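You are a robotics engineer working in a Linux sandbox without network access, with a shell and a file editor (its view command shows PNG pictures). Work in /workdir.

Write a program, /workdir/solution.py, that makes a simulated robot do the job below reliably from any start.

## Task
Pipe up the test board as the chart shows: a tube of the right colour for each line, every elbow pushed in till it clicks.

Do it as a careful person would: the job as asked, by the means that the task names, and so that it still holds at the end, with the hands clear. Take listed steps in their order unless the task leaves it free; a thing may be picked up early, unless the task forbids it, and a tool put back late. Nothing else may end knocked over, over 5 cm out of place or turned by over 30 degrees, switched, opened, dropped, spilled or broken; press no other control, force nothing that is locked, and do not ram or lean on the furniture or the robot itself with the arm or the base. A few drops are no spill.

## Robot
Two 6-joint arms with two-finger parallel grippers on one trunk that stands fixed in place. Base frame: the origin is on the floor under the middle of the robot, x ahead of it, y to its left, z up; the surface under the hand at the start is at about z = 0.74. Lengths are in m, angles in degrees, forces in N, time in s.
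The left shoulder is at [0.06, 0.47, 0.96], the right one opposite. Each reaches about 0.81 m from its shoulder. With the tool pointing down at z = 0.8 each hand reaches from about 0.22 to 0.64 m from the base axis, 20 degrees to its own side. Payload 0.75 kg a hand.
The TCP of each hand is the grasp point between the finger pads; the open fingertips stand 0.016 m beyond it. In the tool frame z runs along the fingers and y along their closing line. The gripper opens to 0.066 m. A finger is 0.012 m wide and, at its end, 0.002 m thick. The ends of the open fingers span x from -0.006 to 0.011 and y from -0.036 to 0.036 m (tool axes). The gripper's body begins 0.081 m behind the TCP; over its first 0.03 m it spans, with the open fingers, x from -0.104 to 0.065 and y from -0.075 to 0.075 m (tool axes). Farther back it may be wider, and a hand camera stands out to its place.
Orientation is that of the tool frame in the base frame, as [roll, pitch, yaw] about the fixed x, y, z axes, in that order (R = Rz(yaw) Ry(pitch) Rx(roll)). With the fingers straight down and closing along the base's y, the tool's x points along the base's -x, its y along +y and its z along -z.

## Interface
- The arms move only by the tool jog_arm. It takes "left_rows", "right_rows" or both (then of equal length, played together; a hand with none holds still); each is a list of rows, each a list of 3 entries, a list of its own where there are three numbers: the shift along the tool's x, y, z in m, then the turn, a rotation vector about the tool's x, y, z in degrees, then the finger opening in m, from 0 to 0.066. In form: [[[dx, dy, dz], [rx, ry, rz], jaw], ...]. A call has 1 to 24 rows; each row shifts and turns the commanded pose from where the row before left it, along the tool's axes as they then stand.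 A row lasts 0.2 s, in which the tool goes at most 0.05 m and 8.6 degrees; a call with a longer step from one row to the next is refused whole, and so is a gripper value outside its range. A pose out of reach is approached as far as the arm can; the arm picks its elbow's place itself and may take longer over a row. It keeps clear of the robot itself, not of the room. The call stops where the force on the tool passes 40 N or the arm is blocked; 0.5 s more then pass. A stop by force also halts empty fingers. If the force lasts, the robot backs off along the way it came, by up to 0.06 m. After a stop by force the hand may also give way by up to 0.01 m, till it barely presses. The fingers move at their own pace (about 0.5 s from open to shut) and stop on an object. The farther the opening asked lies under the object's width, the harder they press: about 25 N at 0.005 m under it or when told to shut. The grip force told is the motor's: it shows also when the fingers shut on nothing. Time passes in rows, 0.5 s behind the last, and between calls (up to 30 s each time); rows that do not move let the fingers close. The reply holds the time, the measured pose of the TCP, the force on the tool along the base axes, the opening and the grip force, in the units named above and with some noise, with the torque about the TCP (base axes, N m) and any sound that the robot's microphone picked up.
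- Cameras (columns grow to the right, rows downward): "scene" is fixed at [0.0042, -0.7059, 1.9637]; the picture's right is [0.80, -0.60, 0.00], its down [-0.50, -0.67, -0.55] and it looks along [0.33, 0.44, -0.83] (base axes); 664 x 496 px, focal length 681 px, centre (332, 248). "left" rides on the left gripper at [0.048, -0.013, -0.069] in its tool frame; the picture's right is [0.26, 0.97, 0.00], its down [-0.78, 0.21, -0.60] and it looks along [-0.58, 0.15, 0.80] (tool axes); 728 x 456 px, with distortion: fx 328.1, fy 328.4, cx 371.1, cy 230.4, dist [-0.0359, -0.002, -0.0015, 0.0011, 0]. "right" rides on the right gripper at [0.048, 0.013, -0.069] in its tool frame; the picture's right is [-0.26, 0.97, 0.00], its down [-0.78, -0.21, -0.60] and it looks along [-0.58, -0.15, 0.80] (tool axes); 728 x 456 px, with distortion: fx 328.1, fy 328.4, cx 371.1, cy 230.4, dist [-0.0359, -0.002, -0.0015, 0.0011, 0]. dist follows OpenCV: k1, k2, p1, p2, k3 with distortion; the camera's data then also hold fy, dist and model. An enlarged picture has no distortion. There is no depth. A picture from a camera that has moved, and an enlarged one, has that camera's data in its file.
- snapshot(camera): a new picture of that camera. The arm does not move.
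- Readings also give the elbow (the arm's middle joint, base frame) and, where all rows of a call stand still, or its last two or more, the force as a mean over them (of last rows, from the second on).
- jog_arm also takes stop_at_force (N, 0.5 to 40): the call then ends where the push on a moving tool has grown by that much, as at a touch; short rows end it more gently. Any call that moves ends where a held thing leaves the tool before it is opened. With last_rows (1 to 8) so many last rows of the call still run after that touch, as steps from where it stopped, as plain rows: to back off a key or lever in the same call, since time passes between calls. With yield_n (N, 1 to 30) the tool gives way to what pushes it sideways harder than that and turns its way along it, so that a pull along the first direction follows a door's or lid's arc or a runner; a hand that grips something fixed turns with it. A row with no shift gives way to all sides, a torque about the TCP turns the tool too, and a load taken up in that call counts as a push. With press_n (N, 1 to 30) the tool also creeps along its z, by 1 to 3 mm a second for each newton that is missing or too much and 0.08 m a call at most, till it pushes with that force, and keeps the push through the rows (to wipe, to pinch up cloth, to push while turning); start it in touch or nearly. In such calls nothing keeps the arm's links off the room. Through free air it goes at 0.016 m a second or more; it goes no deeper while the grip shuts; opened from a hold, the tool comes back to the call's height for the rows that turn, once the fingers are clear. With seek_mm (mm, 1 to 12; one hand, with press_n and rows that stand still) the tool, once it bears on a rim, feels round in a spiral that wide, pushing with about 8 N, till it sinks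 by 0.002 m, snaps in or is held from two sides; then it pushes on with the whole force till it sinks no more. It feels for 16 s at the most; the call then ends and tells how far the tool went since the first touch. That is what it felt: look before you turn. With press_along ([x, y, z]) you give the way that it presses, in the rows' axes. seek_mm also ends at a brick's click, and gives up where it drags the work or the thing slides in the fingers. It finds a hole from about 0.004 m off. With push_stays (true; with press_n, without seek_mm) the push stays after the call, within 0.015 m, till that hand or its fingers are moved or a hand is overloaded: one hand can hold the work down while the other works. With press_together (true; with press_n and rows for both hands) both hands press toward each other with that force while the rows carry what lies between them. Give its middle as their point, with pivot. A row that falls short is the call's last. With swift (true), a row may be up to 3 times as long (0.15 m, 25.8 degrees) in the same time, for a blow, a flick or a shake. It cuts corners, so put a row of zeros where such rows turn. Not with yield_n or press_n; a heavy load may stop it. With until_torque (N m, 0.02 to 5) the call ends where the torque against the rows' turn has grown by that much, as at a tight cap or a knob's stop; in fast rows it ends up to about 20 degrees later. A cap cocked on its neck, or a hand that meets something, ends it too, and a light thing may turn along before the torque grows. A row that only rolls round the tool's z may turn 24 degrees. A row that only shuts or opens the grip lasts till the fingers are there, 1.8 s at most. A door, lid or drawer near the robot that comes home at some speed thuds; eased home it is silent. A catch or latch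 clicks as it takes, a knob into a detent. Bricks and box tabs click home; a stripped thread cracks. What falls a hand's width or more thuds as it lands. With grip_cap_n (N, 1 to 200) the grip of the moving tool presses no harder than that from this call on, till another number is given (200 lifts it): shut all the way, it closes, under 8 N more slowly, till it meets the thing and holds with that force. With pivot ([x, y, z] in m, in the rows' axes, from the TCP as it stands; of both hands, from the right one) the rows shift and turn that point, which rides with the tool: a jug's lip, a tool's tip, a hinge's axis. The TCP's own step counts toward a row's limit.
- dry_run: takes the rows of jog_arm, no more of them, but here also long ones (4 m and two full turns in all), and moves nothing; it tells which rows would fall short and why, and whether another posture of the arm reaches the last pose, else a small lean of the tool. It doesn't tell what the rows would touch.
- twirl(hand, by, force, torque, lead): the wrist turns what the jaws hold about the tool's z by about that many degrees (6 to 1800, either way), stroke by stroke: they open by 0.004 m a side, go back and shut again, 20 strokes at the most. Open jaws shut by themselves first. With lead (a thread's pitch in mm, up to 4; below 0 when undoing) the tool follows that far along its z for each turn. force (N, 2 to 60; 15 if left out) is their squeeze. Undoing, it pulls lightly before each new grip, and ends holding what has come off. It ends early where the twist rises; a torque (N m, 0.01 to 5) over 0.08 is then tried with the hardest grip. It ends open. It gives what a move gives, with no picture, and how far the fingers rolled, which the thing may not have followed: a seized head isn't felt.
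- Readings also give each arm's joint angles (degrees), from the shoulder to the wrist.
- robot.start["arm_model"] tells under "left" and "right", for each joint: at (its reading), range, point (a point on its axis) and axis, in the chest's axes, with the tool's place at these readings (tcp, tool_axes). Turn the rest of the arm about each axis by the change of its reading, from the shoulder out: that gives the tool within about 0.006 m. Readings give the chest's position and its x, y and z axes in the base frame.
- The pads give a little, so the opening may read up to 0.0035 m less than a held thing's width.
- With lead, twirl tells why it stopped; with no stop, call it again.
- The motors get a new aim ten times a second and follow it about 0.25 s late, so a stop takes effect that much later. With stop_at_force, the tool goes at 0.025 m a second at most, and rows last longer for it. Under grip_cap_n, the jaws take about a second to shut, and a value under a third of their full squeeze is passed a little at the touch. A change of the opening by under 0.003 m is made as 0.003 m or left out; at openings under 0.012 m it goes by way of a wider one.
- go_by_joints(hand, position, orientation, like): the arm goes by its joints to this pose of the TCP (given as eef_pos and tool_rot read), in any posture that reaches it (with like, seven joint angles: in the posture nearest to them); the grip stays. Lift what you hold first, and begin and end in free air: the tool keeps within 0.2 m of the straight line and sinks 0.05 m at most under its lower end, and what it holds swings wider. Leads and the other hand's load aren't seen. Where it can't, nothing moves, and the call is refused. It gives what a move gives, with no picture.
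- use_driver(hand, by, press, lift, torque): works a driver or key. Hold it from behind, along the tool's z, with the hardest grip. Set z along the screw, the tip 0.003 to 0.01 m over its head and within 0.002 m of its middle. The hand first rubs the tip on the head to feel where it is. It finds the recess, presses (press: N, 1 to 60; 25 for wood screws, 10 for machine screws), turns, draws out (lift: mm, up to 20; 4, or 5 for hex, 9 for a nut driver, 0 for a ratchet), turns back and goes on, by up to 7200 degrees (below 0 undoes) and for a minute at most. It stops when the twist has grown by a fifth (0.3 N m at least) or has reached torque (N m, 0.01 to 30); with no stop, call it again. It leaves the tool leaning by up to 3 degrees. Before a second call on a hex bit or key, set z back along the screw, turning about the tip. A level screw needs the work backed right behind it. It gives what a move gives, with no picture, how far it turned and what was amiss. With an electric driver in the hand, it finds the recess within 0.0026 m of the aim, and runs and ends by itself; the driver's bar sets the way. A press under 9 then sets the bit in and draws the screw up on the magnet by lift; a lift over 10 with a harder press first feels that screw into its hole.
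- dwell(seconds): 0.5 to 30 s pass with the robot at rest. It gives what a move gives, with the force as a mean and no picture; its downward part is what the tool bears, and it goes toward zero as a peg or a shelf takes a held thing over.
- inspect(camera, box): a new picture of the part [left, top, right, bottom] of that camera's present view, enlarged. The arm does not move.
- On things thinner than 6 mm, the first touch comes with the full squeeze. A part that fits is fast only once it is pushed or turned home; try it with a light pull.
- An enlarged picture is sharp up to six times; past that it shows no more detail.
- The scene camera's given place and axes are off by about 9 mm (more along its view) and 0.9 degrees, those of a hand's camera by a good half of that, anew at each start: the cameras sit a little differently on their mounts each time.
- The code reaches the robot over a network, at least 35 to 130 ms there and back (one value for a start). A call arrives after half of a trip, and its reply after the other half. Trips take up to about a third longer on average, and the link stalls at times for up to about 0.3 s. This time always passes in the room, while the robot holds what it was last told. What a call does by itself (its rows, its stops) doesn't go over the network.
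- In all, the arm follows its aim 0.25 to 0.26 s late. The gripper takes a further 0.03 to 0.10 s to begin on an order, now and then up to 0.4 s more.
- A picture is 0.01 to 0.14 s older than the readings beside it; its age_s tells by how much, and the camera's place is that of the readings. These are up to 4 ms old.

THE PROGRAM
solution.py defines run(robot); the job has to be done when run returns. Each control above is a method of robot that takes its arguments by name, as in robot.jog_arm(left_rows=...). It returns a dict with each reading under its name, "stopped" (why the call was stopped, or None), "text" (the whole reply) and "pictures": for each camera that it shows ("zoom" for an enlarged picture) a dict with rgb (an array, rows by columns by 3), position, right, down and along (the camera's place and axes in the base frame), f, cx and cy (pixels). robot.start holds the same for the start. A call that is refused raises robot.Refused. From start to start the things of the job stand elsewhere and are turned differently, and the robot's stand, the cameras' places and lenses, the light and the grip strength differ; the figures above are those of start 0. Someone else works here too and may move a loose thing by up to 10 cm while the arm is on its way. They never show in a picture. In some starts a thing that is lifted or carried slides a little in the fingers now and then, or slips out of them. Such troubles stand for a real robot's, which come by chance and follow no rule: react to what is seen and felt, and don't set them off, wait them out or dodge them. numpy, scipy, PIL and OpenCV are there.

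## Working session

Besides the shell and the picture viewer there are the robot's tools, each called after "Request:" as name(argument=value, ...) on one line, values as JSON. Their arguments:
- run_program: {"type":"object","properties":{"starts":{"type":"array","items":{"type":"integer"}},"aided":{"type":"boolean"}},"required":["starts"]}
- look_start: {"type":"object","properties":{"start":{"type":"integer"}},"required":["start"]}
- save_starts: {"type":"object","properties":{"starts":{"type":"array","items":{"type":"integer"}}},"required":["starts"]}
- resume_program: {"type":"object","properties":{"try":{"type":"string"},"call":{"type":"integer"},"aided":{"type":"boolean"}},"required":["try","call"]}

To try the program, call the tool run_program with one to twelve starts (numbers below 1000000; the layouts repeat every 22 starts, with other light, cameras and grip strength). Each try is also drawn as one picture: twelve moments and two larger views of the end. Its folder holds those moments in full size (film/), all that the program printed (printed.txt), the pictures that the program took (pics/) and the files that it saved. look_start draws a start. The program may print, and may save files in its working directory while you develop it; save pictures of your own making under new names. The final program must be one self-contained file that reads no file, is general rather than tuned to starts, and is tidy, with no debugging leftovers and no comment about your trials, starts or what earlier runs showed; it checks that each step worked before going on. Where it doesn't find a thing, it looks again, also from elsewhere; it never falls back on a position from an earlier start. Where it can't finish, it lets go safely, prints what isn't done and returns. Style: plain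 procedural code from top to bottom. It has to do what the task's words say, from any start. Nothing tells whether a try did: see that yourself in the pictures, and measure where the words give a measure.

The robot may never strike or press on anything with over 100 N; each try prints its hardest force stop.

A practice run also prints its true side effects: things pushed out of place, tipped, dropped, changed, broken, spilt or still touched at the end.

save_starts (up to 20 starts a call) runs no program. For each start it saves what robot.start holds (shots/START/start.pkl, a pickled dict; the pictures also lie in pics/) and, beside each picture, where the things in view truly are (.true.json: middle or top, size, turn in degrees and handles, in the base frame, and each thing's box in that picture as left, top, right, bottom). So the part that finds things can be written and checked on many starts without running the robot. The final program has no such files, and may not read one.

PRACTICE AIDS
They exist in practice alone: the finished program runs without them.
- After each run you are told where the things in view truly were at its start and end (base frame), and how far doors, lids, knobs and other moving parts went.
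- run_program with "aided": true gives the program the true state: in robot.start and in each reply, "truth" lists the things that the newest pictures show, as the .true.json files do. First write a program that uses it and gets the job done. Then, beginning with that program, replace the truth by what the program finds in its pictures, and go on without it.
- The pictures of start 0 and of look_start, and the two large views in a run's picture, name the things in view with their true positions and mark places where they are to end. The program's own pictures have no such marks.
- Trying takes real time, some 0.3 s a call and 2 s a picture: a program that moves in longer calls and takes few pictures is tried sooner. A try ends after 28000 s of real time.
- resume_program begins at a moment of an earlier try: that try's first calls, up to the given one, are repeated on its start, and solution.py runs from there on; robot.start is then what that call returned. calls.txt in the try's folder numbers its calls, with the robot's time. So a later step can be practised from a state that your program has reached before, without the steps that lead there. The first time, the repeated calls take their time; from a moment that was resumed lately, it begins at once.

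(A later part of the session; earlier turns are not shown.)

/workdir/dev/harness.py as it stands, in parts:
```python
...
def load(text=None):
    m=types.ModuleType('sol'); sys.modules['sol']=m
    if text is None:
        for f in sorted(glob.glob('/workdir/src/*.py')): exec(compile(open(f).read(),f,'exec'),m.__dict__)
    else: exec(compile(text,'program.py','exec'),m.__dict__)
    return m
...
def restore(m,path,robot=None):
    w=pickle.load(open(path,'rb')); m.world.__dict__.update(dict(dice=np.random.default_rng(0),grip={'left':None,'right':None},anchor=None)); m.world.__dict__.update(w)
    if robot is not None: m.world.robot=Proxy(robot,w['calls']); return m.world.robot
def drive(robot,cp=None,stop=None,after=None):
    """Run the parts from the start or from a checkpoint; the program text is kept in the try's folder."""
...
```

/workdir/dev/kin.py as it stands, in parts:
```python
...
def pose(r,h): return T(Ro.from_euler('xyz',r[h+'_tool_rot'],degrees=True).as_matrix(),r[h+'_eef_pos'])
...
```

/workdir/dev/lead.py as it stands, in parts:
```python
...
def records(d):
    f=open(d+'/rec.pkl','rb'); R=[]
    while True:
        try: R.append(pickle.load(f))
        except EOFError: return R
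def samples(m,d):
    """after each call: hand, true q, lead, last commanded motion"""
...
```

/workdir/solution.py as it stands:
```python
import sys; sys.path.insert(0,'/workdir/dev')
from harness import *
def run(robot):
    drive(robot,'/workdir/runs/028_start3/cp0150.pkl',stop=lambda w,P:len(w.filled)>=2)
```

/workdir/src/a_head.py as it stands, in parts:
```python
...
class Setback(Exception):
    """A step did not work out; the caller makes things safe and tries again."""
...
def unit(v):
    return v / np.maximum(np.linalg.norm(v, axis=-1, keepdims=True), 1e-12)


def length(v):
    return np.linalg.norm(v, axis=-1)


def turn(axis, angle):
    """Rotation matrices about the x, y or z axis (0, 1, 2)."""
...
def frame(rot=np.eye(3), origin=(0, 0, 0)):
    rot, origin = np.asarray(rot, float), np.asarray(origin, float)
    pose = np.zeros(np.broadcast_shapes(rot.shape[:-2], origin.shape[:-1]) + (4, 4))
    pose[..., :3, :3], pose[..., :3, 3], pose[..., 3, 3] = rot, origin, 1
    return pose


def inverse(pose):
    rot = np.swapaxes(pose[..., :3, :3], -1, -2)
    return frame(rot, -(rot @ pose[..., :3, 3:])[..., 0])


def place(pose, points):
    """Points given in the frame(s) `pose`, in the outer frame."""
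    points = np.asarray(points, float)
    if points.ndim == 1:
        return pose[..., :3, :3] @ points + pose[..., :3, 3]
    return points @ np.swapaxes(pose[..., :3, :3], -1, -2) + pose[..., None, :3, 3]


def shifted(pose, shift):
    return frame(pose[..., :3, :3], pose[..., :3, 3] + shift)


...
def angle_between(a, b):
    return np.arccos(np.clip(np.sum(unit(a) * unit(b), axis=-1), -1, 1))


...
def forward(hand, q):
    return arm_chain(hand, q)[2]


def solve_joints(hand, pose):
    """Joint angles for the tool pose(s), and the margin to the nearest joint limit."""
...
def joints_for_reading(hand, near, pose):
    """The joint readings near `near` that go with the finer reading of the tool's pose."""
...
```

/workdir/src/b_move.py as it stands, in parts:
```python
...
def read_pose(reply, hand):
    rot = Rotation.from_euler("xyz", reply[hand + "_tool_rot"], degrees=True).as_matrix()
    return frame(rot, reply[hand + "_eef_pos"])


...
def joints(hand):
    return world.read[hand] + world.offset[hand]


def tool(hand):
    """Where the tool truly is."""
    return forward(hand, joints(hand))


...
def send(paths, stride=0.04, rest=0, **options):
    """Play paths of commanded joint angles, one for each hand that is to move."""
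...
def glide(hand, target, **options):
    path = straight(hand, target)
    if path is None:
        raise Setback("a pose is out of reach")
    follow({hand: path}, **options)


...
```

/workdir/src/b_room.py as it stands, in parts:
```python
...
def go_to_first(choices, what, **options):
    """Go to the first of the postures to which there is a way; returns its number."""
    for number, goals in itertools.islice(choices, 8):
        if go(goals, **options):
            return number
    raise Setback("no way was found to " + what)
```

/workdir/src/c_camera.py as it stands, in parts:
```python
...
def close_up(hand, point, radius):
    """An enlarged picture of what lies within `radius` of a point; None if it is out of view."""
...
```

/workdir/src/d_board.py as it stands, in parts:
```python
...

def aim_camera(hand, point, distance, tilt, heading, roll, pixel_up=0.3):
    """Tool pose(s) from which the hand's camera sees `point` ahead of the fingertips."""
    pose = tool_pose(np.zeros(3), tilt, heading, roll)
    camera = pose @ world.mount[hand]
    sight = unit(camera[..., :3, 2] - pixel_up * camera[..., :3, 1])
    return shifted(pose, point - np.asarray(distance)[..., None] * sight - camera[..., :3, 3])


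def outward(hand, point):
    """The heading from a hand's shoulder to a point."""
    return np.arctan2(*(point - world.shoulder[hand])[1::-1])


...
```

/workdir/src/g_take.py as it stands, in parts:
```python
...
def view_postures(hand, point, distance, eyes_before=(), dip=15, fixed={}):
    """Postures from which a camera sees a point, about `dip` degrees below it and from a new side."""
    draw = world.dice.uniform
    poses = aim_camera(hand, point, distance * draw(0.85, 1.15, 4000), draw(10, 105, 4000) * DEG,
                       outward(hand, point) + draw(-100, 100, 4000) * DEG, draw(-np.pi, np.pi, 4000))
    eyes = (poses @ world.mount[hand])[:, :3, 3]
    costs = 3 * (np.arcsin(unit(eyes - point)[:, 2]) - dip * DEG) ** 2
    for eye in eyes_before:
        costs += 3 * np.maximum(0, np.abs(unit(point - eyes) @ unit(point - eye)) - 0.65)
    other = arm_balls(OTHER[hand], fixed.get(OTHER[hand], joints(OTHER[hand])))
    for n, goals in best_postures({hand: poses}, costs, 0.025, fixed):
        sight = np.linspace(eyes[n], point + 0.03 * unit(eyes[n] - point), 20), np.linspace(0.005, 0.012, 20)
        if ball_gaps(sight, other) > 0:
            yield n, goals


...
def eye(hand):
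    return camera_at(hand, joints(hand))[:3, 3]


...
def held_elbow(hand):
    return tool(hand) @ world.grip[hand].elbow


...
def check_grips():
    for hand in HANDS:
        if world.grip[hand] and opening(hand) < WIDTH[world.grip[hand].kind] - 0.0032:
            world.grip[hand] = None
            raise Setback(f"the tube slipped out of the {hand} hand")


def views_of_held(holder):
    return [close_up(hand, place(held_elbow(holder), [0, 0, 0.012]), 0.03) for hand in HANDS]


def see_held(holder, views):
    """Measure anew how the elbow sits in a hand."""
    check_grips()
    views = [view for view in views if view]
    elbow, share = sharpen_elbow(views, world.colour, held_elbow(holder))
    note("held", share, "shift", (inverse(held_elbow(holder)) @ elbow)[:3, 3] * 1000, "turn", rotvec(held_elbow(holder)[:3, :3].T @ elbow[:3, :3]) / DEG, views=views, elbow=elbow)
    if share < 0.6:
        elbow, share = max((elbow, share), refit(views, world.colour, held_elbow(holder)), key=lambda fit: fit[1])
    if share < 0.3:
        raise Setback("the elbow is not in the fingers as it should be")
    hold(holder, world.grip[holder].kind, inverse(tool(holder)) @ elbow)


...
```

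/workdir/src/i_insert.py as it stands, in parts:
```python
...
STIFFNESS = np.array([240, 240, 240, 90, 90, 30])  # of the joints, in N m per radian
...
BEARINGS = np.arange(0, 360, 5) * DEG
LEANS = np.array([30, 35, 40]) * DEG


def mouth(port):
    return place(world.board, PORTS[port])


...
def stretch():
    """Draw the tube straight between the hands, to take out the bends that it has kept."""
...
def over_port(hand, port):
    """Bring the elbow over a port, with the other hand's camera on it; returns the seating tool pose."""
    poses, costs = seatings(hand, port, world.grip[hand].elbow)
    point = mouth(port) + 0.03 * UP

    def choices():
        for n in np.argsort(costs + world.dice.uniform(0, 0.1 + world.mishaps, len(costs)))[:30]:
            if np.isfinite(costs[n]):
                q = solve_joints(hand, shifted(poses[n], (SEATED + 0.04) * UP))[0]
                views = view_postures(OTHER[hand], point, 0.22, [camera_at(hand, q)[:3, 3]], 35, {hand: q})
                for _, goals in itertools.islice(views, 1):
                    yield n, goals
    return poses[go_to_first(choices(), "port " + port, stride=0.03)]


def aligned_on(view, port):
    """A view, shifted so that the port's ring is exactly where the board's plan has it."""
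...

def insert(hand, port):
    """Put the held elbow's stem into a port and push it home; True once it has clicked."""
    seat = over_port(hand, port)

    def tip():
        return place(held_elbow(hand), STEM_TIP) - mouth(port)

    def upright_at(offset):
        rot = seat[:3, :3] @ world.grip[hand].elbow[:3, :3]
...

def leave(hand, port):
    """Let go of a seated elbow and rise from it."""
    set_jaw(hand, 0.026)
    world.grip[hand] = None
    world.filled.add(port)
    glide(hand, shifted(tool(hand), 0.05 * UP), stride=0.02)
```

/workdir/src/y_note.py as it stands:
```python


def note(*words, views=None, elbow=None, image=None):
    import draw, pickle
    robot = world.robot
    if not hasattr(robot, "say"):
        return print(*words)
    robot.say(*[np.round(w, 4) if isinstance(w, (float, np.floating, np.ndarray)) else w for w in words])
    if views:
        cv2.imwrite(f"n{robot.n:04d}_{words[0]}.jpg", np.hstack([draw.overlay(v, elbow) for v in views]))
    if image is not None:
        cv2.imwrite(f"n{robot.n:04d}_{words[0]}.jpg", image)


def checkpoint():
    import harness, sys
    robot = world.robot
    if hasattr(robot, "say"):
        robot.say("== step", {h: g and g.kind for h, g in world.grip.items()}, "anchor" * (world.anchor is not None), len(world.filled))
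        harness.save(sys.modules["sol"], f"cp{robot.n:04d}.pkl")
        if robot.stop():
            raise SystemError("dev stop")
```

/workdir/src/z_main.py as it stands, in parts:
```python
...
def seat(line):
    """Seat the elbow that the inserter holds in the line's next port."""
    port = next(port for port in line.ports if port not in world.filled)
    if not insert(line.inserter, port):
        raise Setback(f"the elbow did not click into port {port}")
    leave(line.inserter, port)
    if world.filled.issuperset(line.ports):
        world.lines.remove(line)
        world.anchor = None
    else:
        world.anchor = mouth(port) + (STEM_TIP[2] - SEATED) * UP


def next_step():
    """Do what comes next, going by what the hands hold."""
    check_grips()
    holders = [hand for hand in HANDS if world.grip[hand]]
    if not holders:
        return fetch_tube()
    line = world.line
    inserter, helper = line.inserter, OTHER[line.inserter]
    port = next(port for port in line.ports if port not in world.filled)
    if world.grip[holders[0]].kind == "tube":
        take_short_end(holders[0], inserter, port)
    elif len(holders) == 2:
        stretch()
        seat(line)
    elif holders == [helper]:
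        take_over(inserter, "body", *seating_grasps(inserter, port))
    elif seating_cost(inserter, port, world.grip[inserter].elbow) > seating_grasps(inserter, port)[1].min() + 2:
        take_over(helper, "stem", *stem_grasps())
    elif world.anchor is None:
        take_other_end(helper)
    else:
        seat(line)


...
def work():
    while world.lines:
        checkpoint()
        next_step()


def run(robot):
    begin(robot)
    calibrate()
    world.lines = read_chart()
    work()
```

```bash
cd /workdir; cat > tmp/t.py <<'E'
from lead import *
m=load(); D=m.DEG
for d in ['028_start3','029_start3']:
  restore(m,'runs/'+d+'/end.pkl'); w=m.world; R=records('runs/'+d); prev={}
  for a,b in zip(R[:-1],R[1:]):
    for h in m.HANDS:
        q=m.joints_for_reading(h,np.delete(a['r'][h+'_joint angles'],2)*D,m.read_pose(a['r'],h)); cmd=b['cmd'][h]
        rows=a['kw'].get(h+'_rows')
        if h in prev and rows and np.abs(cmd-prev[h][1]).max()<6*D and a['n']<232:
            f=lambda v:' '.join(f'{x:5.2f}' for x in v/D)
            print(a['n'],h[0],len(rows),'dcmd',f(cmd-prev[h][1]),'| dq',f(q-prev[h][0]),'| lead',f(cmd-q-m.sag(h,q+w.offset[h])))
        prev[h]=q,cmd
E
dev/py tmp/t.py
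```

```text
60 l 2 dcmd  0.00  0.00  0.00  0.00  0.00  0.00 | dq  0.00  0.00  0.00  0.00  0.00  0.00 | lead  0.68  0.53 -0.27 -0.81  0.27  0.85
82 l 1 dcmd  0.22 -1.65  1.28 -0.43  0.16  3.78 | dq  0.23 -1.48  1.10 -0.38  0.22  3.86 | lead  0.48 -0.36  0.29 -0.83  0.44  0.75
83 r 2 dcmd  0.00  0.00  0.00  0.00  0.00  0.00 | dq  0.00  0.00  0.00  0.00  0.00  0.00 | lead  0.65  0.24 -0.19 -0.68  0.14  0.85
105 l 1 dcmd  0.19  1.36 -0.63 -0.36  0.16  0.59 | dq  0.32  0.71 -0.04 -0.52 -0.03  0.99 | lead  0.31  0.68 -0.75 -0.60  0.48  0.38
106 r 2 dcmd  0.00  0.00  0.00  0.00  0.00  0.00 | dq -0.00 -0.24  0.05  0.09  0.00  0.55 | lead  1.05 -0.56 -0.07 -0.67 -0.77  1.34
108 r 4 dcmd  0.11  4.23  1.50 -0.70 -4.49  0.66 | dq  0.02  4.31  0.81 -0.28 -4.52  0.02 | lead  0.34  0.63  0.47 -1.29 -0.34  1.15
110 r 1 dcmd  0.11  1.13  0.28 -0.35 -1.63  0.60 | dq  0.19  1.05  0.18 -0.64 -1.56  0.77 | lead  0.26  0.71  0.58 -1.00 -0.41  0.99
111 r 4 dcmd -0.48  2.15  0.17  1.34 -1.81 -1.28 | dq -0.14  1.79  0.42  1.02 -1.88 -0.91 | lead -0.08  1.06  0.32 -0.67 -0.33  0.63
112 r 2 dcmd  0.00  0.00  0.00  0.00  0.00  0.00 | dq -0.98  0.05 -0.04 -0.13  0.54 -0.00 | lead  0.90  1.01  0.37 -0.55 -0.88  0.63
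132 l 1 dcmd -0.13  1.15 -0.27  1.88  0.78  1.95 | dq -0.14  1.30 -0.46  2.09  0.95  2.06 | lead -0.05  0.70  0.04  0.50  0.00 -0.17
138 l 2 dcmd  0.00  0.00  0.00  0.00  0.00  0.00 | dq -0.06 -0.01  0.03 -0.13  0.01 -0.23 | lead -0.16  1.08 -1.07  0.35  0.16 -0.16
141 l 5 dcmd  3.57  0.14 -5.75  2.33 -5.27  2.34 | dq  3.53  0.03 -4.62  2.28 -5.18  2.48 | lead  0.31  0.83  0.15  0.77  0.33 -0.66
142 l 1 dcmd  0.03  0.15  0.65  0.05  0.50 -0.84 | dq  0.03  0.25 -0.05  0.11  0.37 -0.78 | lead  0.31  0.74  0.85  0.71  0.45 -0.72
143 l 1 dcmd  0.00 -1.51  0.57 -0.53  0.12 -0.06 | dq  0.09 -0.02  0.52 -0.11  0.31 -0.46 | lead  0.23 -0.76  0.91  0.29  0.27 -0.31
144 l 3 dcmd  0.95  1.68 -3.01  0.50 -2.22  1.56 | dq  0.84  0.25 -2.39  0.15 -1.78  1.67 | lead  0.34  0.69  0.29  0.64 -0.17 -0.42
145 l 1 dcmd  0.11  0.01  0.57  0.35 -0.05 -0.58 | dq -0.01  0.01 -0.04 -0.04 -0.22 -0.36 | lead  0.46  0.68  0.90  1.03 -0.01 -0.65
146 l 1 dcmd  0.12 -0.11  0.61  0.39  0.29 -0.22 | dq  0.13  0.02  0.06  0.39  0.05 -0.21 | lead  0.45  0.55  1.46  1.03  0.24 -0.65
147 l 1 dcmd -0.06 -0.34  0.56 -0.02  0.12 -0.01 | dq  0.02 -0.03  0.84  0.03 -0.03  0.02 | lead  0.37  0.24  1.18  0.98  0.38 -0.68
148 l 2 dcmd  0.00  0.00  0.00  0.00  0.00  0.00 | dq  0.01 -0.01  0.04  0.09 -0.02 -0.04 | lead  0.36  0.25  1.13  0.89  0.40 -0.64
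149 r 2 dcmd  0.00  0.00  0.00  0.00  0.00  0.00 | dq -0.01  0.03 -0.10  0.34  0.22 -0.14 | lead  0.03  0.82 -0.42 -0.08 -0.03  0.09
161 r 1 dcmd  0.11  0.40 -0.16  0.22  0.58  0.39 | dq  0.00  0.42 -0.20  0.21  0.22  0.30 | lead  0.31  1.21 -0.54  0.06  0.08  0.61
162 r 4 dcmd  0.69  0.55  1.88 -0.37 -1.93 -0.19 | dq  0.61  0.57  1.54 -0.04 -1.90  0.14 | lead  0.39  1.19 -0.20 -0.27  0.04  0.28
163 r 1 dcmd  0.11 -0.58 -0.57 -0.20  0.22 -0.34 | dq  0.10  0.03 -0.19 -0.25  0.22 -0.08 | lead  0.40  0.59 -0.58 -0.22  0.04  0.02
164 r 1 dcmd  0.01 -0.76 -0.30  0.20 -0.21  0.04 | dq  0.03 -0.04 -0.52 -0.05  0.23 -0.10 | lead  0.38 -0.13 -0.37  0.02 -0.40  0.15
165 r 2 dcmd  0.00  0.00  0.00  0.00  0.00  0.00 | dq  0.06 -0.04  0.06 -0.18 -0.38 -0.05 | lead  0.32 -0.09 -0.43  0.20 -0.02  0.20
166 l 2 dcmd  0.00  0.00  0.00  0.00  0.00  0.00 | dq -0.03  0.02 -0.03  0.25  0.08 -0.06 | lead  0.26 -0.69  0.47  0.16 -0.28  0.24
181 l 2 dcmd  0.00  0.00  0.00  0.00  0.00  0.00 | dq -0.01 -0.04  0.08 -0.04  0.32  0.18 | lead  0.08 -0.51  0.50 -0.20 -0.70  0.30
184 l 4 dcmd  4.09  3.08 -2.37  2.41 -3.69 -0.18 | dq  3.73  3.08 -1.28  2.56 -3.45 -0.01 | lead  0.21  0.90 -0.13  0.48 -0.28 -0.12
185 l 3 dcmd  1.26  1.09 -0.81  0.43 -1.18  0.12 | dq  1.09  1.15 -0.84  0.50 -1.05  0.04 | lead  0.38  0.86 -0.11  0.41 -0.41 -0.04
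186 l 1 dcmd  0.17 -0.56  0.54 -0.47 -0.13 -0.00 | dq  0.31  0.04 -0.06 -0.25 -0.55 -0.03 | lead  0.24  0.26  0.49  0.19  0.01 -0.01
187 l 1 dcmd -0.50 -0.73  0.21  0.18  0.53  0.09 | dq -0.15 -0.03  0.05 -0.13  0.56  0.18 | lead -0.12 -0.44  0.65  0.50 -0.02 -0.10
188 l 2 dcmd  0.00  0.00  0.00  0.00  0.00  0.00 | dq -0.01 -0.05  0.06  0.16 -0.06  0.01 | lead -0.10 -0.39  0.59  0.34  0.04 -0.11
190 l 2 dcmd -0.61 -0.97 -0.33  1.44 -1.33  0.50 | dq -0.38 -1.08 -0.28  1.22 -1.43  0.90 | lead -0.16 -0.62 -0.33  0.60 -0.54 -0.20
194 r 5 dcmd  0.14  2.03  2.67 -0.66 -4.18  2.38 | dq  0.06  2.28  1.32 -0.28 -3.36  2.50 | lead  0.36  0.83  0.73 -0.03 -0.63  0.21
197 r 1 dcmd  0.46  1.14 -1.54 -0.84  0.86  0.46 | dq  0.40  0.86 -0.48 -0.57  0.04  0.32 | lead  0.42  1.11 -0.33 -0.30  0.19  0.34
198 r 3 dcmd  0.04  0.78  0.36 -0.26 -0.74  0.37 | dq  0.21  1.07 -0.11 -0.73 -0.21  0.41 | lead  0.25  0.82  0.15  0.17 -0.35  0.30
199 r 4 dcmd -0.56  0.38  0.46  0.35 -0.95  0.39 | dq -0.14  0.31 -0.03  0.11 -0.58  0.27 | lead -0.18  0.90  0.64  0.40 -0.72  0.41
200 r 3 dcmd -0.03  0.15  0.31  0.23 -0.39  0.15 | dq  0.00 -0.06  0.15 -0.06 -0.21  0.07 | lead -0.21  1.11  0.79  0.70 -0.90  0.49
201 r 3 dcmd -0.04  0.21  0.16  0.29 -0.18  0.07 | dq -0.00 -0.12  0.27  0.00 -0.28  0.16 | lead -0.25  1.44  0.68  0.99 -0.80  0.41
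202 r 1 dcmd -0.03  0.33 -1.07  0.29  1.02 -0.55 | dq -0.22  0.48 -0.57  0.87  0.37 -0.35 | lead -0.06  1.28  0.18  0.42 -0.16  0.21
203 r 3 dcmd  0.20 -0.03  0.57 -0.60 -0.34  0.24 | dq  0.11  0.07  0.36 -0.36 -0.44  0.49 | lead  0.04  1.19  0.40  0.18 -0.05 -0.04
204 r 5 dcmd  0.00  0.56  0.19  0.14 -0.27  0.12 | dq  0.10  0.10  0.10 -0.25 -0.17 -0.00 | lead -0.06  1.65  0.49  0.58 -0.15  0.08
205 r 3 dcmd  0.00  0.47  0.18  0.16 -0.19  0.06 | dq  0.01  0.06  0.12 -0.08 -0.20  0.12 | lead -0.07  2.05  0.56  0.81 -0.14  0.02
206 r 5 dcmd  0.00  0.48  0.18  0.16 -0.19  0.07 | dq  0.06  0.55 -0.02 -0.22 -0.29  0.30 | lead -0.13  1.98  0.76  1.19 -0.05 -0.21
207 r 3 dcmd  0.00  0.48  0.03 -0.08 -0.45  0.28 | dq -0.01  0.02 -0.01 -0.00 -0.03 -0.00 | lead -0.12  2.45  0.80  1.11 -0.46  0.08
208 r 9 dcmd  0.06 -2.42 -0.93 -0.91  0.53 -0.20 | dq -0.04 -0.00 -0.07  0.14  0.04 -0.36 | lead -0.02  0.03 -0.06  0.06  0.03  0.24
209 r 2 dcmd  0.00  0.00  0.00  0.00  0.00  0.00 | dq -0.02  0.02 -0.03 -0.05 -0.06  0.08 | lead -0.00  0.01 -0.03  0.11  0.08  0.17
210 r 5 dcmd  0.00 -5.43 -1.47  0.80  5.14 -3.49 | dq -0.10 -4.43 -1.19  0.51  5.10 -3.23 | lead  0.10 -0.98 -0.31  0.39  0.13 -0.10
211 r 2 dcmd  0.00  0.00  0.00  0.00  0.00  0.00 | dq -0.09 -0.38 -0.04  0.22  0.04 -0.09 | lead  0.19 -0.61 -0.27  0.17  0.09 -0.01
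220 r 3 dcmd  1.51  1.22 -1.60  1.27 -1.43 -0.54 | dq  1.61  1.02 -0.57  1.69 -1.75 -0.97 | lead  0.31  0.91 -0.43  0.07 -0.54  0.21
221 r 1 dcmd -0.54  0.21 -0.14 -0.61 -0.38  0.41 | dq -0.35  0.12 -0.25 -0.61 -0.48  0.35 | lead  0.12  1.00 -0.32  0.07 -0.44  0.27
222 r 1 dcmd  0.24  0.09  0.71  0.24  0.66  0.06 | dq -0.02  0.12  0.19  0.16  0.26  0.14 | lead  0.38  0.97  0.21  0.15 -0.04  0.20
223 r 1 dcmd  0.26 -0.47 -0.42  0.03 -0.24 -0.33 | dq  0.30  0.04 -0.03  0.34 -0.00 -0.52 | lead  0.34  0.46 -0.19 -0.16 -0.28  0.39
224 r 2 dcmd  0.00  0.00  0.00  0.00  0.00  0.00 | dq -0.02  0.02 -0.03 -0.06  0.03  0.11 | lead  0.35  0.45 -0.16 -0.11 -0.31  0.28
225 l 2 dcmd  0.00  0.00  0.00  0.00  0.00  0.00 | dq -0.02 -0.01 -0.05 -0.02  0.24 -0.07 | lead  0.29  0.65  0.56  0.43 -0.38 -0.43
226 l 5 dcmd -4.86 -5.07  2.17 -1.24  5.10 -0.65 | dq -4.57 -3.03  1.07 -0.97  5.33 -0.49 | lead  0.00 -1.41  1.66  0.16 -0.61 -0.59
```

```bash
cd /workdir; grep -l "seek_mm\|press_n" runs/*/solution.py runs/*/program.py dev/* *.py 2>/dev/null; grep -l "go_by_joints" runs/*/solution.py runs/*/calls.txt 2>/dev/null | head; ls; ls runs | wc -l; du -sh runs; df -h /workdir | tail -1
```

```text
runs/021_start3/solution.py
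runs/005_start3/solution.py
runs/005_start3/calls.txt
dev
pics
runs
sheet.py
shots
solution.py
src
start0
tmp
52
1.8G	runs
/dev/vda        252G  3.3G   78G   5% /
```

```bash
cd /workdir; grep -n -B8 -A12 "seek_mm\|press_n" runs/021_start3/solution.py | cut -c1-220 | head -70; cut -c1-400 runs/021_start3/printed.txt | tail -30; ls runs/021_start3; cut -c1-400 runs/021_start3/log.txt | tail -30
```

```text
7-    def show():
8-        r=world.reply; e=held_elbow('left')
9-        P.say('tip',(place(e,STEM_TIP)-port)*1000,'cmd',(forward('left',world.command['left'])-forward('left',world.read['left']))[:3,3]*1000,'F',r['left_ft_force'],'M',r['left_moment'],r['left_opening'])
10-    def at(h): return shifted(T,port+[0,0,h]-place(T@world.grip['left'].elbow,STEM_TIP))
11-    for h in (0.03,0.015,0.008,0.004,0.002):
12-        glide('left',at(h),stride=0.006); show()
13-    save(m,'near.pkl')
14-    down=(tool('left')[:3,:3].T@-UP).tolist()
15:    r=take_readings(P.jog_arm(left_rows=[[[0,0,0],[0,0,0],0]]*3,press_n=20,seek_mm=4,press_along=down)); P.say(r['text']); show()
16-    vs=[close_up(h,port+[0,0,0.015],0.03) for h in HANDS]
17-    pause(1); show()
18-    save(m,'end.pkl')
calls.txt
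end.pkl
film
film.png
log.txt
near.pkl
pics
printed.txt
rec.pkl
solution.py
[181 211s] tip [ 1.0855 -2.3331 17.731 ] cmd [-1.2406  2.1949 -4.2957] F [-1.6, 4.3, 3.2] M [-0.01, -0.07, -0.08] 0.0115
[182 213s] tip [ 0.6695 -1.688  10.09  ] cmd [-1.819   3.7507 -6.5934] F [1.1, -2.5, 4.0] M [0.12, 0.11, 0.23] 0.0115
[183 214s] tip [-0.3341  1.469   2.4064] cmd [-1.6527  2.5234 -4.9926] F [-0.2, 0.7, 4.1] M [0.18, 0.0, 0.2] 0.0115
[184 215s] tip [ 1.3499 -1.7518  3.4324] cmd [-0.6255 -1.8003  0.0113] F [-7.2, 11.5, 3.8] M [0.18, 0.02, 0.23] 0.0115
[185 232s]    reply: {'the left tool went since the first touch': [-0.0007, 0.0006, -0.0019]}
[185 232s] t: 232.5
left_eef_pos: [0.447, 0.0077, 0.808]
left_tool_rot: [-176.8, 43.7, 171.0]
left_ft_force: [11.3, -14.6, 9.9]
left_mean force: [0.61, -0.83, 10.83]
left_moment: [-0.05, -0.17, 0.21]
left_opening: 0.0113
left_grasp_force: 33.1
left_joint angles: [59.6, 45.4, 0.0, 80.5, -58.7, 35.6, 93.2]
left_elbow: [0.189, 0.2499, 1.1278]
right_eef_pos: [0.4337, -0.0852, 0.8779]
right_tool_rot: [135.6, 7.2, -162.4]
right_ft_force: [-1.2, -0.7, 2.0]
right_mean force: [-1.31, -0.56, 1.82]
right_moment: [-0.04, -0.01, -0.02]
right_opening: 0.0202
right_grasp_force: 0.0
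right_joint angles: [31.7, 33.3, 0.0, 88.7, 54.7, 53.7, -21.4]
right_elbow: [0.2419, -0.357, 1.178]
left joints allow a turn about the tool's z of: [270.0, -80.0]
the left tool went since the first touch: [-0.0007, 0.0006, -0.0019]
chest position: [-0.0001, -0.0, 0.9601]
chest axes: [[1.0, 0.0, 0.0001], [0.0, 1.0, 0.0001], [-0.0001, -0.0001, 1.0]]
[185 232s] tip [ 4.2552 -4.4246 -2.336 ] cmd [-1.1956 -0.4212  6.2324] F [11.3, -14.6, 9.9] M [-0.05, -0.17, 0.21] 0.0113
[188 234s] tip [ 4.1596 -4.2862 -2.4412] cmd [-1.0963 -0.5208  6.3362] F [10.5, -13.1, 10.1] M [-0.04, -0.16, 0.16] 0.0113
```

```bash
cd /workdir; cat > tmp/t.py <<'E'
from lead import *
m=load(); D=m.DEG
S=samples(m,'runs/028_start3')+samples(m,'runs/029_start3')
S=[x for x in S if not (199<=x['n']<=209 or x['n'] in(238,239,240,241,246,247,248,249) or x['n']>=261)]
for scale in (0.7,1,1.3,1.8):
 for k in (0,0.3,0.5,0.7,1):
  err=[[] for _ in range(6)]
  for h in m.HANDS:
    c=np.zeros(6); St=m.STICTION*scale
    for x in S:
        if x['h']!=h: continue
        lead=x['lead']-m.sag(h,x['q']); small=np.abs(x['dq']).max()<6*D
        dirn=np.sign(x['dq']) if small else np.sign(x['last3'])
        moved=(np.abs(x['dq'])>0.3*D) if small else (np.abs(x['last3'])>2*D)
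        e=lead-dirn*St-c
        for j in range(6):
            if small and moved[j]: err[j].append(e[j]/D)
        c=np.where(moved,c+k*e,np.clip(c,lead-St,lead+St) if k else 0)
  print(scale,k,[f'{np.sqrt(np.mean(np.square(e))):.2f}' for e in err],[len(e) for e in err])
E
dev/py tmp/t.py
```

```text
0.7 0 ['0.29', '0.39', '0.50', '0.43', '0.44', '0.49'] [21, 29, 30, 33, 33, 36]
0.7 0.3 ['0.24', '0.36', '0.37', '0.34', '0.36', '0.35'] [21, 29, 30, 33, 33, 36]
0.7 0.5 ['0.24', '0.36', '0.38', '0.34', '0.35', '0.37'] [21, 29, 30, 33, 33, 36]
0.7 0.7 ['0.24', '0.36', '0.41', '0.35', '0.35', '0.39'] [21, 29, 30, 33, 33, 36]
0.7 1 ['0.24', '0.36', '0.45', '0.39', '0.36', '0.45'] [21, 29, 30, 33, 33, 36]
1 0 ['0.29', '0.24', '0.48', '0.43', '0.44', '0.49'] [21, 29, 30, 33, 33, 36]
1 0.3 ['0.24', '0.24', '0.37', '0.35', '0.36', '0.38'] [21, 29, 30, 33, 33, 36]
1 0.5 ['0.24', '0.24', '0.36', '0.35', '0.36', '0.40'] [21, 29, 30, 33, 33, 36]
1 0.7 ['0.24', '0.24', '0.37', '0.37', '0.36', '0.43'] [21, 29, 30, 33, 33, 36]
1 1 ['0.25', '0.24', '0.39', '0.42', '0.37', '0.50'] [21, 29, 30, 33, 33, 36]
1.3 0 ['0.29', '0.30', '0.48', '0.43', '0.45', '0.51'] [21, 29, 30, 33, 33, 36]
1.3 0.3 ['0.25', '0.33', '0.37', '0.36', '0.37', '0.42'] [21, 29, 30, 33, 33, 36]
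1.3 0.5 ['0.25', '0.33', '0.36', '0.37', '0.37', '0.44'] [21, 29, 30, 33, 33, 36]
1.3 0.7 ['0.26', '0.33', '0.37', '0.40', '0.37', '0.48'] [21, 29, 30, 33, 33, 36]
1.3 1 ['0.27', '0.33', '0.40', '0.45', '0.39', '0.56'] [21, 29, 30, 33, 33, 36]
1.8 0 ['0.32', '0.66', '0.54', '0.44', '0.47', '0.54'] [21, 29, 30, 33, 33, 36]
1.8 0.3 ['0.28', '0.71', '0.45', '0.39', '0.40', '0.50'] [21, 29, 30, 33, 33, 36]
1.8 0.5 ['0.30', '0.71', '0.45', '0.41', '0.40', '0.53'] [21, 29, 30, 33, 33, 36]
1.8 0.7 ['0.31', '0.71', '0.47', '0.45', '0.41', '0.58'] [21, 29, 30, 33, 33, 36]
1.8 1 ['0.36', '0.71', '0.54', '0.53', '0.44', '0.68'] [21, 29, 30, 33, 33, 36]
```

```bash
cd /workdir; ls runs/029_start3/pics | head -20; ls runs/029_start3/pics | wc -l; du -sh runs/029_start3/pics; sed -n 165,182p runs/029_start3/calls.txt | cut -c1-150; cat dev/draw.py; cat runs/029_start3/pics/$(ls runs/029_start3/pics | grep json | tail -1)
```

```text
185_right.json
185_right.png
186_zoom.json
186_zoom.png
187_zoom.json
187_zoom.png
191_zoom.json
191_zoom.png
192_zoom.json
192_zoom.png
202_left.json
202_left.png
203_zoom.json
203_zoom.png
204_zoom.json
204_zoom.png
205_zoom.json
205_zoom.png
206_left.json
206_left.png
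54
14M	runs/029_start3/pics
165 287.4 s jog_arm
166 289.4 s jog_arm
167 290.9 s jog_arm
168 293.7 s jog_arm
169 293.8 s snapshot
170 293.8 s inspect
171 294.1 s inspect
172 294.3 s inspect
173 294.4 s snapshot
174 299.8 s jog_arm
175 301.3 s jog_arm
176 301.4 s snapshot
177 301.5 s inspect
178 305.9 s jog_arm
179 306.0 s snapshot
180 306.2 s inspect
181 308.9 s jog_arm
182 314.3 s jog_arm
import cv2,numpy as np,sys
def overlay(v,E,size=300,rad=0.03):
    m=sys.modules['sol']
    c=m.project(v,m.place(E,[0.004,0,0.009])); s=rad/m.pixel_size(v,E[:3,3]); 
    g=np.linspace(-s,s,size); px=np.stack(np.meshgrid(g,g),-1)+c
    im=cv2.remap(v.rgb,np.float32(px),None,cv2.INTER_LINEAR)[...,::-1].copy(); d=m.rays(v,px.reshape(-1,2))
    for ps,col in((m.PLASTIC,(255,0,255)),(m.STEEL,(255,255,0))):
        k=(m.ray_gaps(v,E,d,ps)<0).reshape(size,size).astype(np.uint8); cv2.drawContours(im,cv2.findContours(k,cv2.RETR_LIST,cv2.CHAIN_APPROX_NONE)[0],-1,col,1)
    return im
{"position": [0.4892, -0.2109, 0.8513], "right": [-0.8826, 0.4488, 0.1404], "down": [0.2673, 0.2332, 0.935], "along": [0.3868, 0.8627, -0.3257], "f": 494.2, "cx": 375.2, "cy": 360.9, "age_s": 0.024}
```

```bash
cd /workdir; python3 - <<'E'
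def sub(p,a,b,n=1):
    s=open(p).read(); assert s.count(a)>=1,(p,a); open(p,'w').write(s.replace(a,b))
sub('src/d_board.py','''def aim_camera(hand, point, distance, tilt, heading, roll, pixel_up=0.3):''','''def aim_camera(hand, point, distance, tilt, heading, roll, ahead=0.3, aside=0):''')
sub('src/d_board.py','''sight = unit(camera[..., :3, 2] - pixel_up * camera[..., :3, 1])''','''sight = unit(camera[..., :3, 2] - ahead * camera[..., :3, 1] + aside * camera[..., :3, 0])''')
sub('src/g_take.py','''    draw = world.dice.uniform
    poses = aim_camera(hand, point, distance * draw(0.85, 1.15, 4000), draw(10, 105, 4000) * DEG,
                       outward(hand, point) + draw(-100, 100, 4000) * DEG, draw(-np.pi, np.pi, 4000))
    eyes = (poses @ world.mount[hand])[:, :3, 3]
    costs = 3 * (np.arcsin(unit(eyes - point)[:, 2]) - dip * DEG) ** 2
''','''    draw, grip = world.dice.uniform, world.grip[hand]
    poses = aim_camera(hand, point, distance * draw(0.85, 1.15, 4000), draw(10, 105, 4000) * DEG,
                       outward(hand, point) + draw(-100, 100, 4000) * DEG, draw(-np.pi, np.pi, 4000),
                       0.3, draw(-0.65, 0.65, (4000, 1)) if grip else 0)
    eyes = (poses @ world.mount[hand])[:, :3, 3]
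    costs = 3 * (np.arcsin(unit(eyes - point)[:, 2]) - dip * DEG) ** 2
    if grip:
        own = place(poses @ grip.elbow, [(0, 0, 0), (0, 0, 0.015), OUTLET]) - eyes[:, None]
        costs += 30 * np.maximum(0, 18 * DEG - angle_between(own, (point - eyes)[:, None]).min(axis=1))
''')
sub('src/g_take.py','if share < 0.6:\n        elbow, share = max','if share < 0.8:\n        elbow, share = max')
s=open('src/i_insert.py').read()
a=s.index('def insert(hand, port)'); b=s.index('def leave(')
s=s[:a]+'''def stem_tip(hand, port):
    """Where the tip of the held elbow's stem is, from a port's mouth."""
    return place(held_elbow(hand), STEM_TIP) - mouth(port)


def upright(hand, port, offset):
    """The tool pose that holds the elbow upright with the stem's tip at `offset` from a port's mouth."""
    elbow = frame(turn(2, world.bearing) @ turn(0, np.pi), mouth(port) + offset + STEM_TIP[2] * UP)
    return elbow @ inverse(world.grip[hand].elbow)


def press(hand, port, offset, force):
    """Bring the stem's tip to `offset` and lean on it with a force; True if that made it click."""
    q, further = (solve_joints(hand, upright(hand, port, offset + way * unit(force)))[0] for way in (0, 0.002))
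    tips = place(forward(hand, q + np.vstack([np.zeros(6), 1e-5 * np.eye(6)])) @ world.grip[hand].elbow, STEM_TIP)
    lean = (tips[1:] - tips[0]) @ force / 1e-5 / STIFFNESS
    lead = STICTION * np.clip((further - joints(hand)) / (0.15 * DEG), -1, 1) * np.any(force)
    reply = send({hand: (q - world.offset[hand] + sag(hand, q) + lead + lean)[None]}, stride=0.004, rest=1)
    note("press", offset * 1000, force, "tip", stem_tip(hand, port) * 1000, reply[hand + "_ft_force"])
    if reply["stopped"]:
        raise Setback("the arm was stopped: " + reply["stopped"])
    check_grips()
    return "snap" in str(reply.get("heard"))


def feel_for_bore(hand, port, spot, stray):
    """Set the stem down at a spot on a port's rim and slide it to and fro till it sinks in."""
    for height in (0.007, 0.003, 0.002, 0.002, 0.002):
        glide(hand, upright(hand, port, spot + height * UP), stride=0.006)
        if height < 0.005 and length((stem_tip(hand, port) - spot)[:2]) < 0.0015:
            break
    note("above", spot * 1000, stem_tip(hand, port) * 1000)
    press(hand, port, stem_tip(hand, port) * FLAT, -3 * UP)
    for sweep in range(6):
        tip = stem_tip(hand, port)
        if tip[2] < -0.0022:
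            return length(tip[:2]) < 0.0045
        if sweep == 5 or tip[2] > 0.002 and sweep > 1:
            return False
        through = world.dice.normal(0, stray * (sweep > 0), 3) * FLAT
        way = unit(through - tip * FLAT) * (length(tip[:2]) > 0.0015 or sweep > 0)
        press(hand, port, through + 0.001 * way + min(tip[2], 0) * UP, 1.5 * way - 4.5 * UP)


def push_home(hand, port):
    """Push straight down with a growing force till the elbow clicks."""
    over = stem_tip(hand, port) * FLAT
    for force in (6, 10, 13, 16, 20, 24, 28):
        clicked = press(hand, port, over + stem_tip(hand, port)[2] * UP, -force * UP)
        if clicked or force >= 10 and stem_tip(hand, port)[2] > -0.004:
            break
    press(hand, port, stem_tip(hand, port), np.zeros(3))
    return clicked


def insert(hand, port):
    """Put the held elbow's stem into a port and push it home."""
    world.bearing = over_port(hand, port)
    see_held(hand, views_of_held(hand))
    for attempt in range(7):
        if attempt % 3 == 0:
            glide(hand, upright(hand, port, 0.014 * UP), stride=0.01)
            see_held(hand, [aligned_on(close_up(side, mouth(port) + 0.018 * UP, 0.04), port) for side in HANDS])
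        spot = 0.006 * (attempt % 3 > 0) * turn(2, attempt * 100 * DEG)[:, 0]
        if feel_for_bore(hand, port, spot, 0.001 + 0.0002 * attempt) and push_home(hand, port):
            return
        glide(hand, upright(hand, port, stem_tip(hand, port) * FLAT + 0.008 * UP), stride=0.006)
    glide(hand, shifted(tool(hand), 0.04 * UP), stride=0.02)
    raise Setback(f"the elbow did not click into port {port}")


'''+s[b:]
s=s.replace('''returns the seating tool pose."""''','''returns the bearing of its arm."""''').replace('return poses[go_to_first(choices(), "port " + port, stride=0.03)]','return BEARINGS[go_to_first(choices(), "port " + port, stride=0.03)]')
s=s.replace('LEANS = np.array([30, 35, 40]) * DEG\n','LEANS = np.array([30, 35, 40]) * DEG\nFLAT = np.array([1.0, 1.0, 0.0])\n')
open('src/i_insert.py','w').write(s)
sub('src/z_main.py','''    if not insert(line.inserter, port):
        raise Setback(f"the elbow did not click into port {port}")
''','''    insert(line.inserter, port)
''')
sub('src/z_main.py','''        stretch()
        seat(line)''','''        if not world.mishaps:
            stretch()
        seat(line)''')
sub('src/z_main.py','''        checkpoint()
        next_step()
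''','''        checkpoint()
        try:
            next_step()
            world.mishaps = 0
        except Setback as setback:
            note("SETBACK", setback)
            world.mishaps += 1
            if world.mishaps > 3 or world.anchor is not None and not any(world.grip.values()):
                raise
''')
sub('src/y_note.py','''    if image is not None:''','''        pickle.dump(([dict(vars(v), rgb=cv2.imencode(".jpg", v.rgb, [1, 97, cv2.IMWRITE_JPEG_SAMPLING_FACTOR, 0x111111])[1]) for v in views], elbow, world.colour),
                    open(f"v{robot.n:04d}_{words[0]}.pkl", "wb"))
    if image is not None:''')
E
cat >> dev/harness.py <<'E'
def load_views(path):
    import cv2
    vs,elbow,colour=pickle.load(open(path,'rb'))
    return [types.SimpleNamespace(**dict(v,rgb=cv2.imdecode(v['rgb'],1))) for v in vs],elbow,colour
E
cat > dev/full.sh <<'E'
#!/bin/bash
cat > /workdir/solution.py <<EOT
import sys; sys.path.insert(0,'/workdir/dev')
from harness import *
def run(robot):
    drive(robot,stop=lambda w,P:${1:-False})
EOT
E
chmod +x dev/full.sh; dev/full.sh "len(w.filled)>=6"
```

```text
(no output)
```

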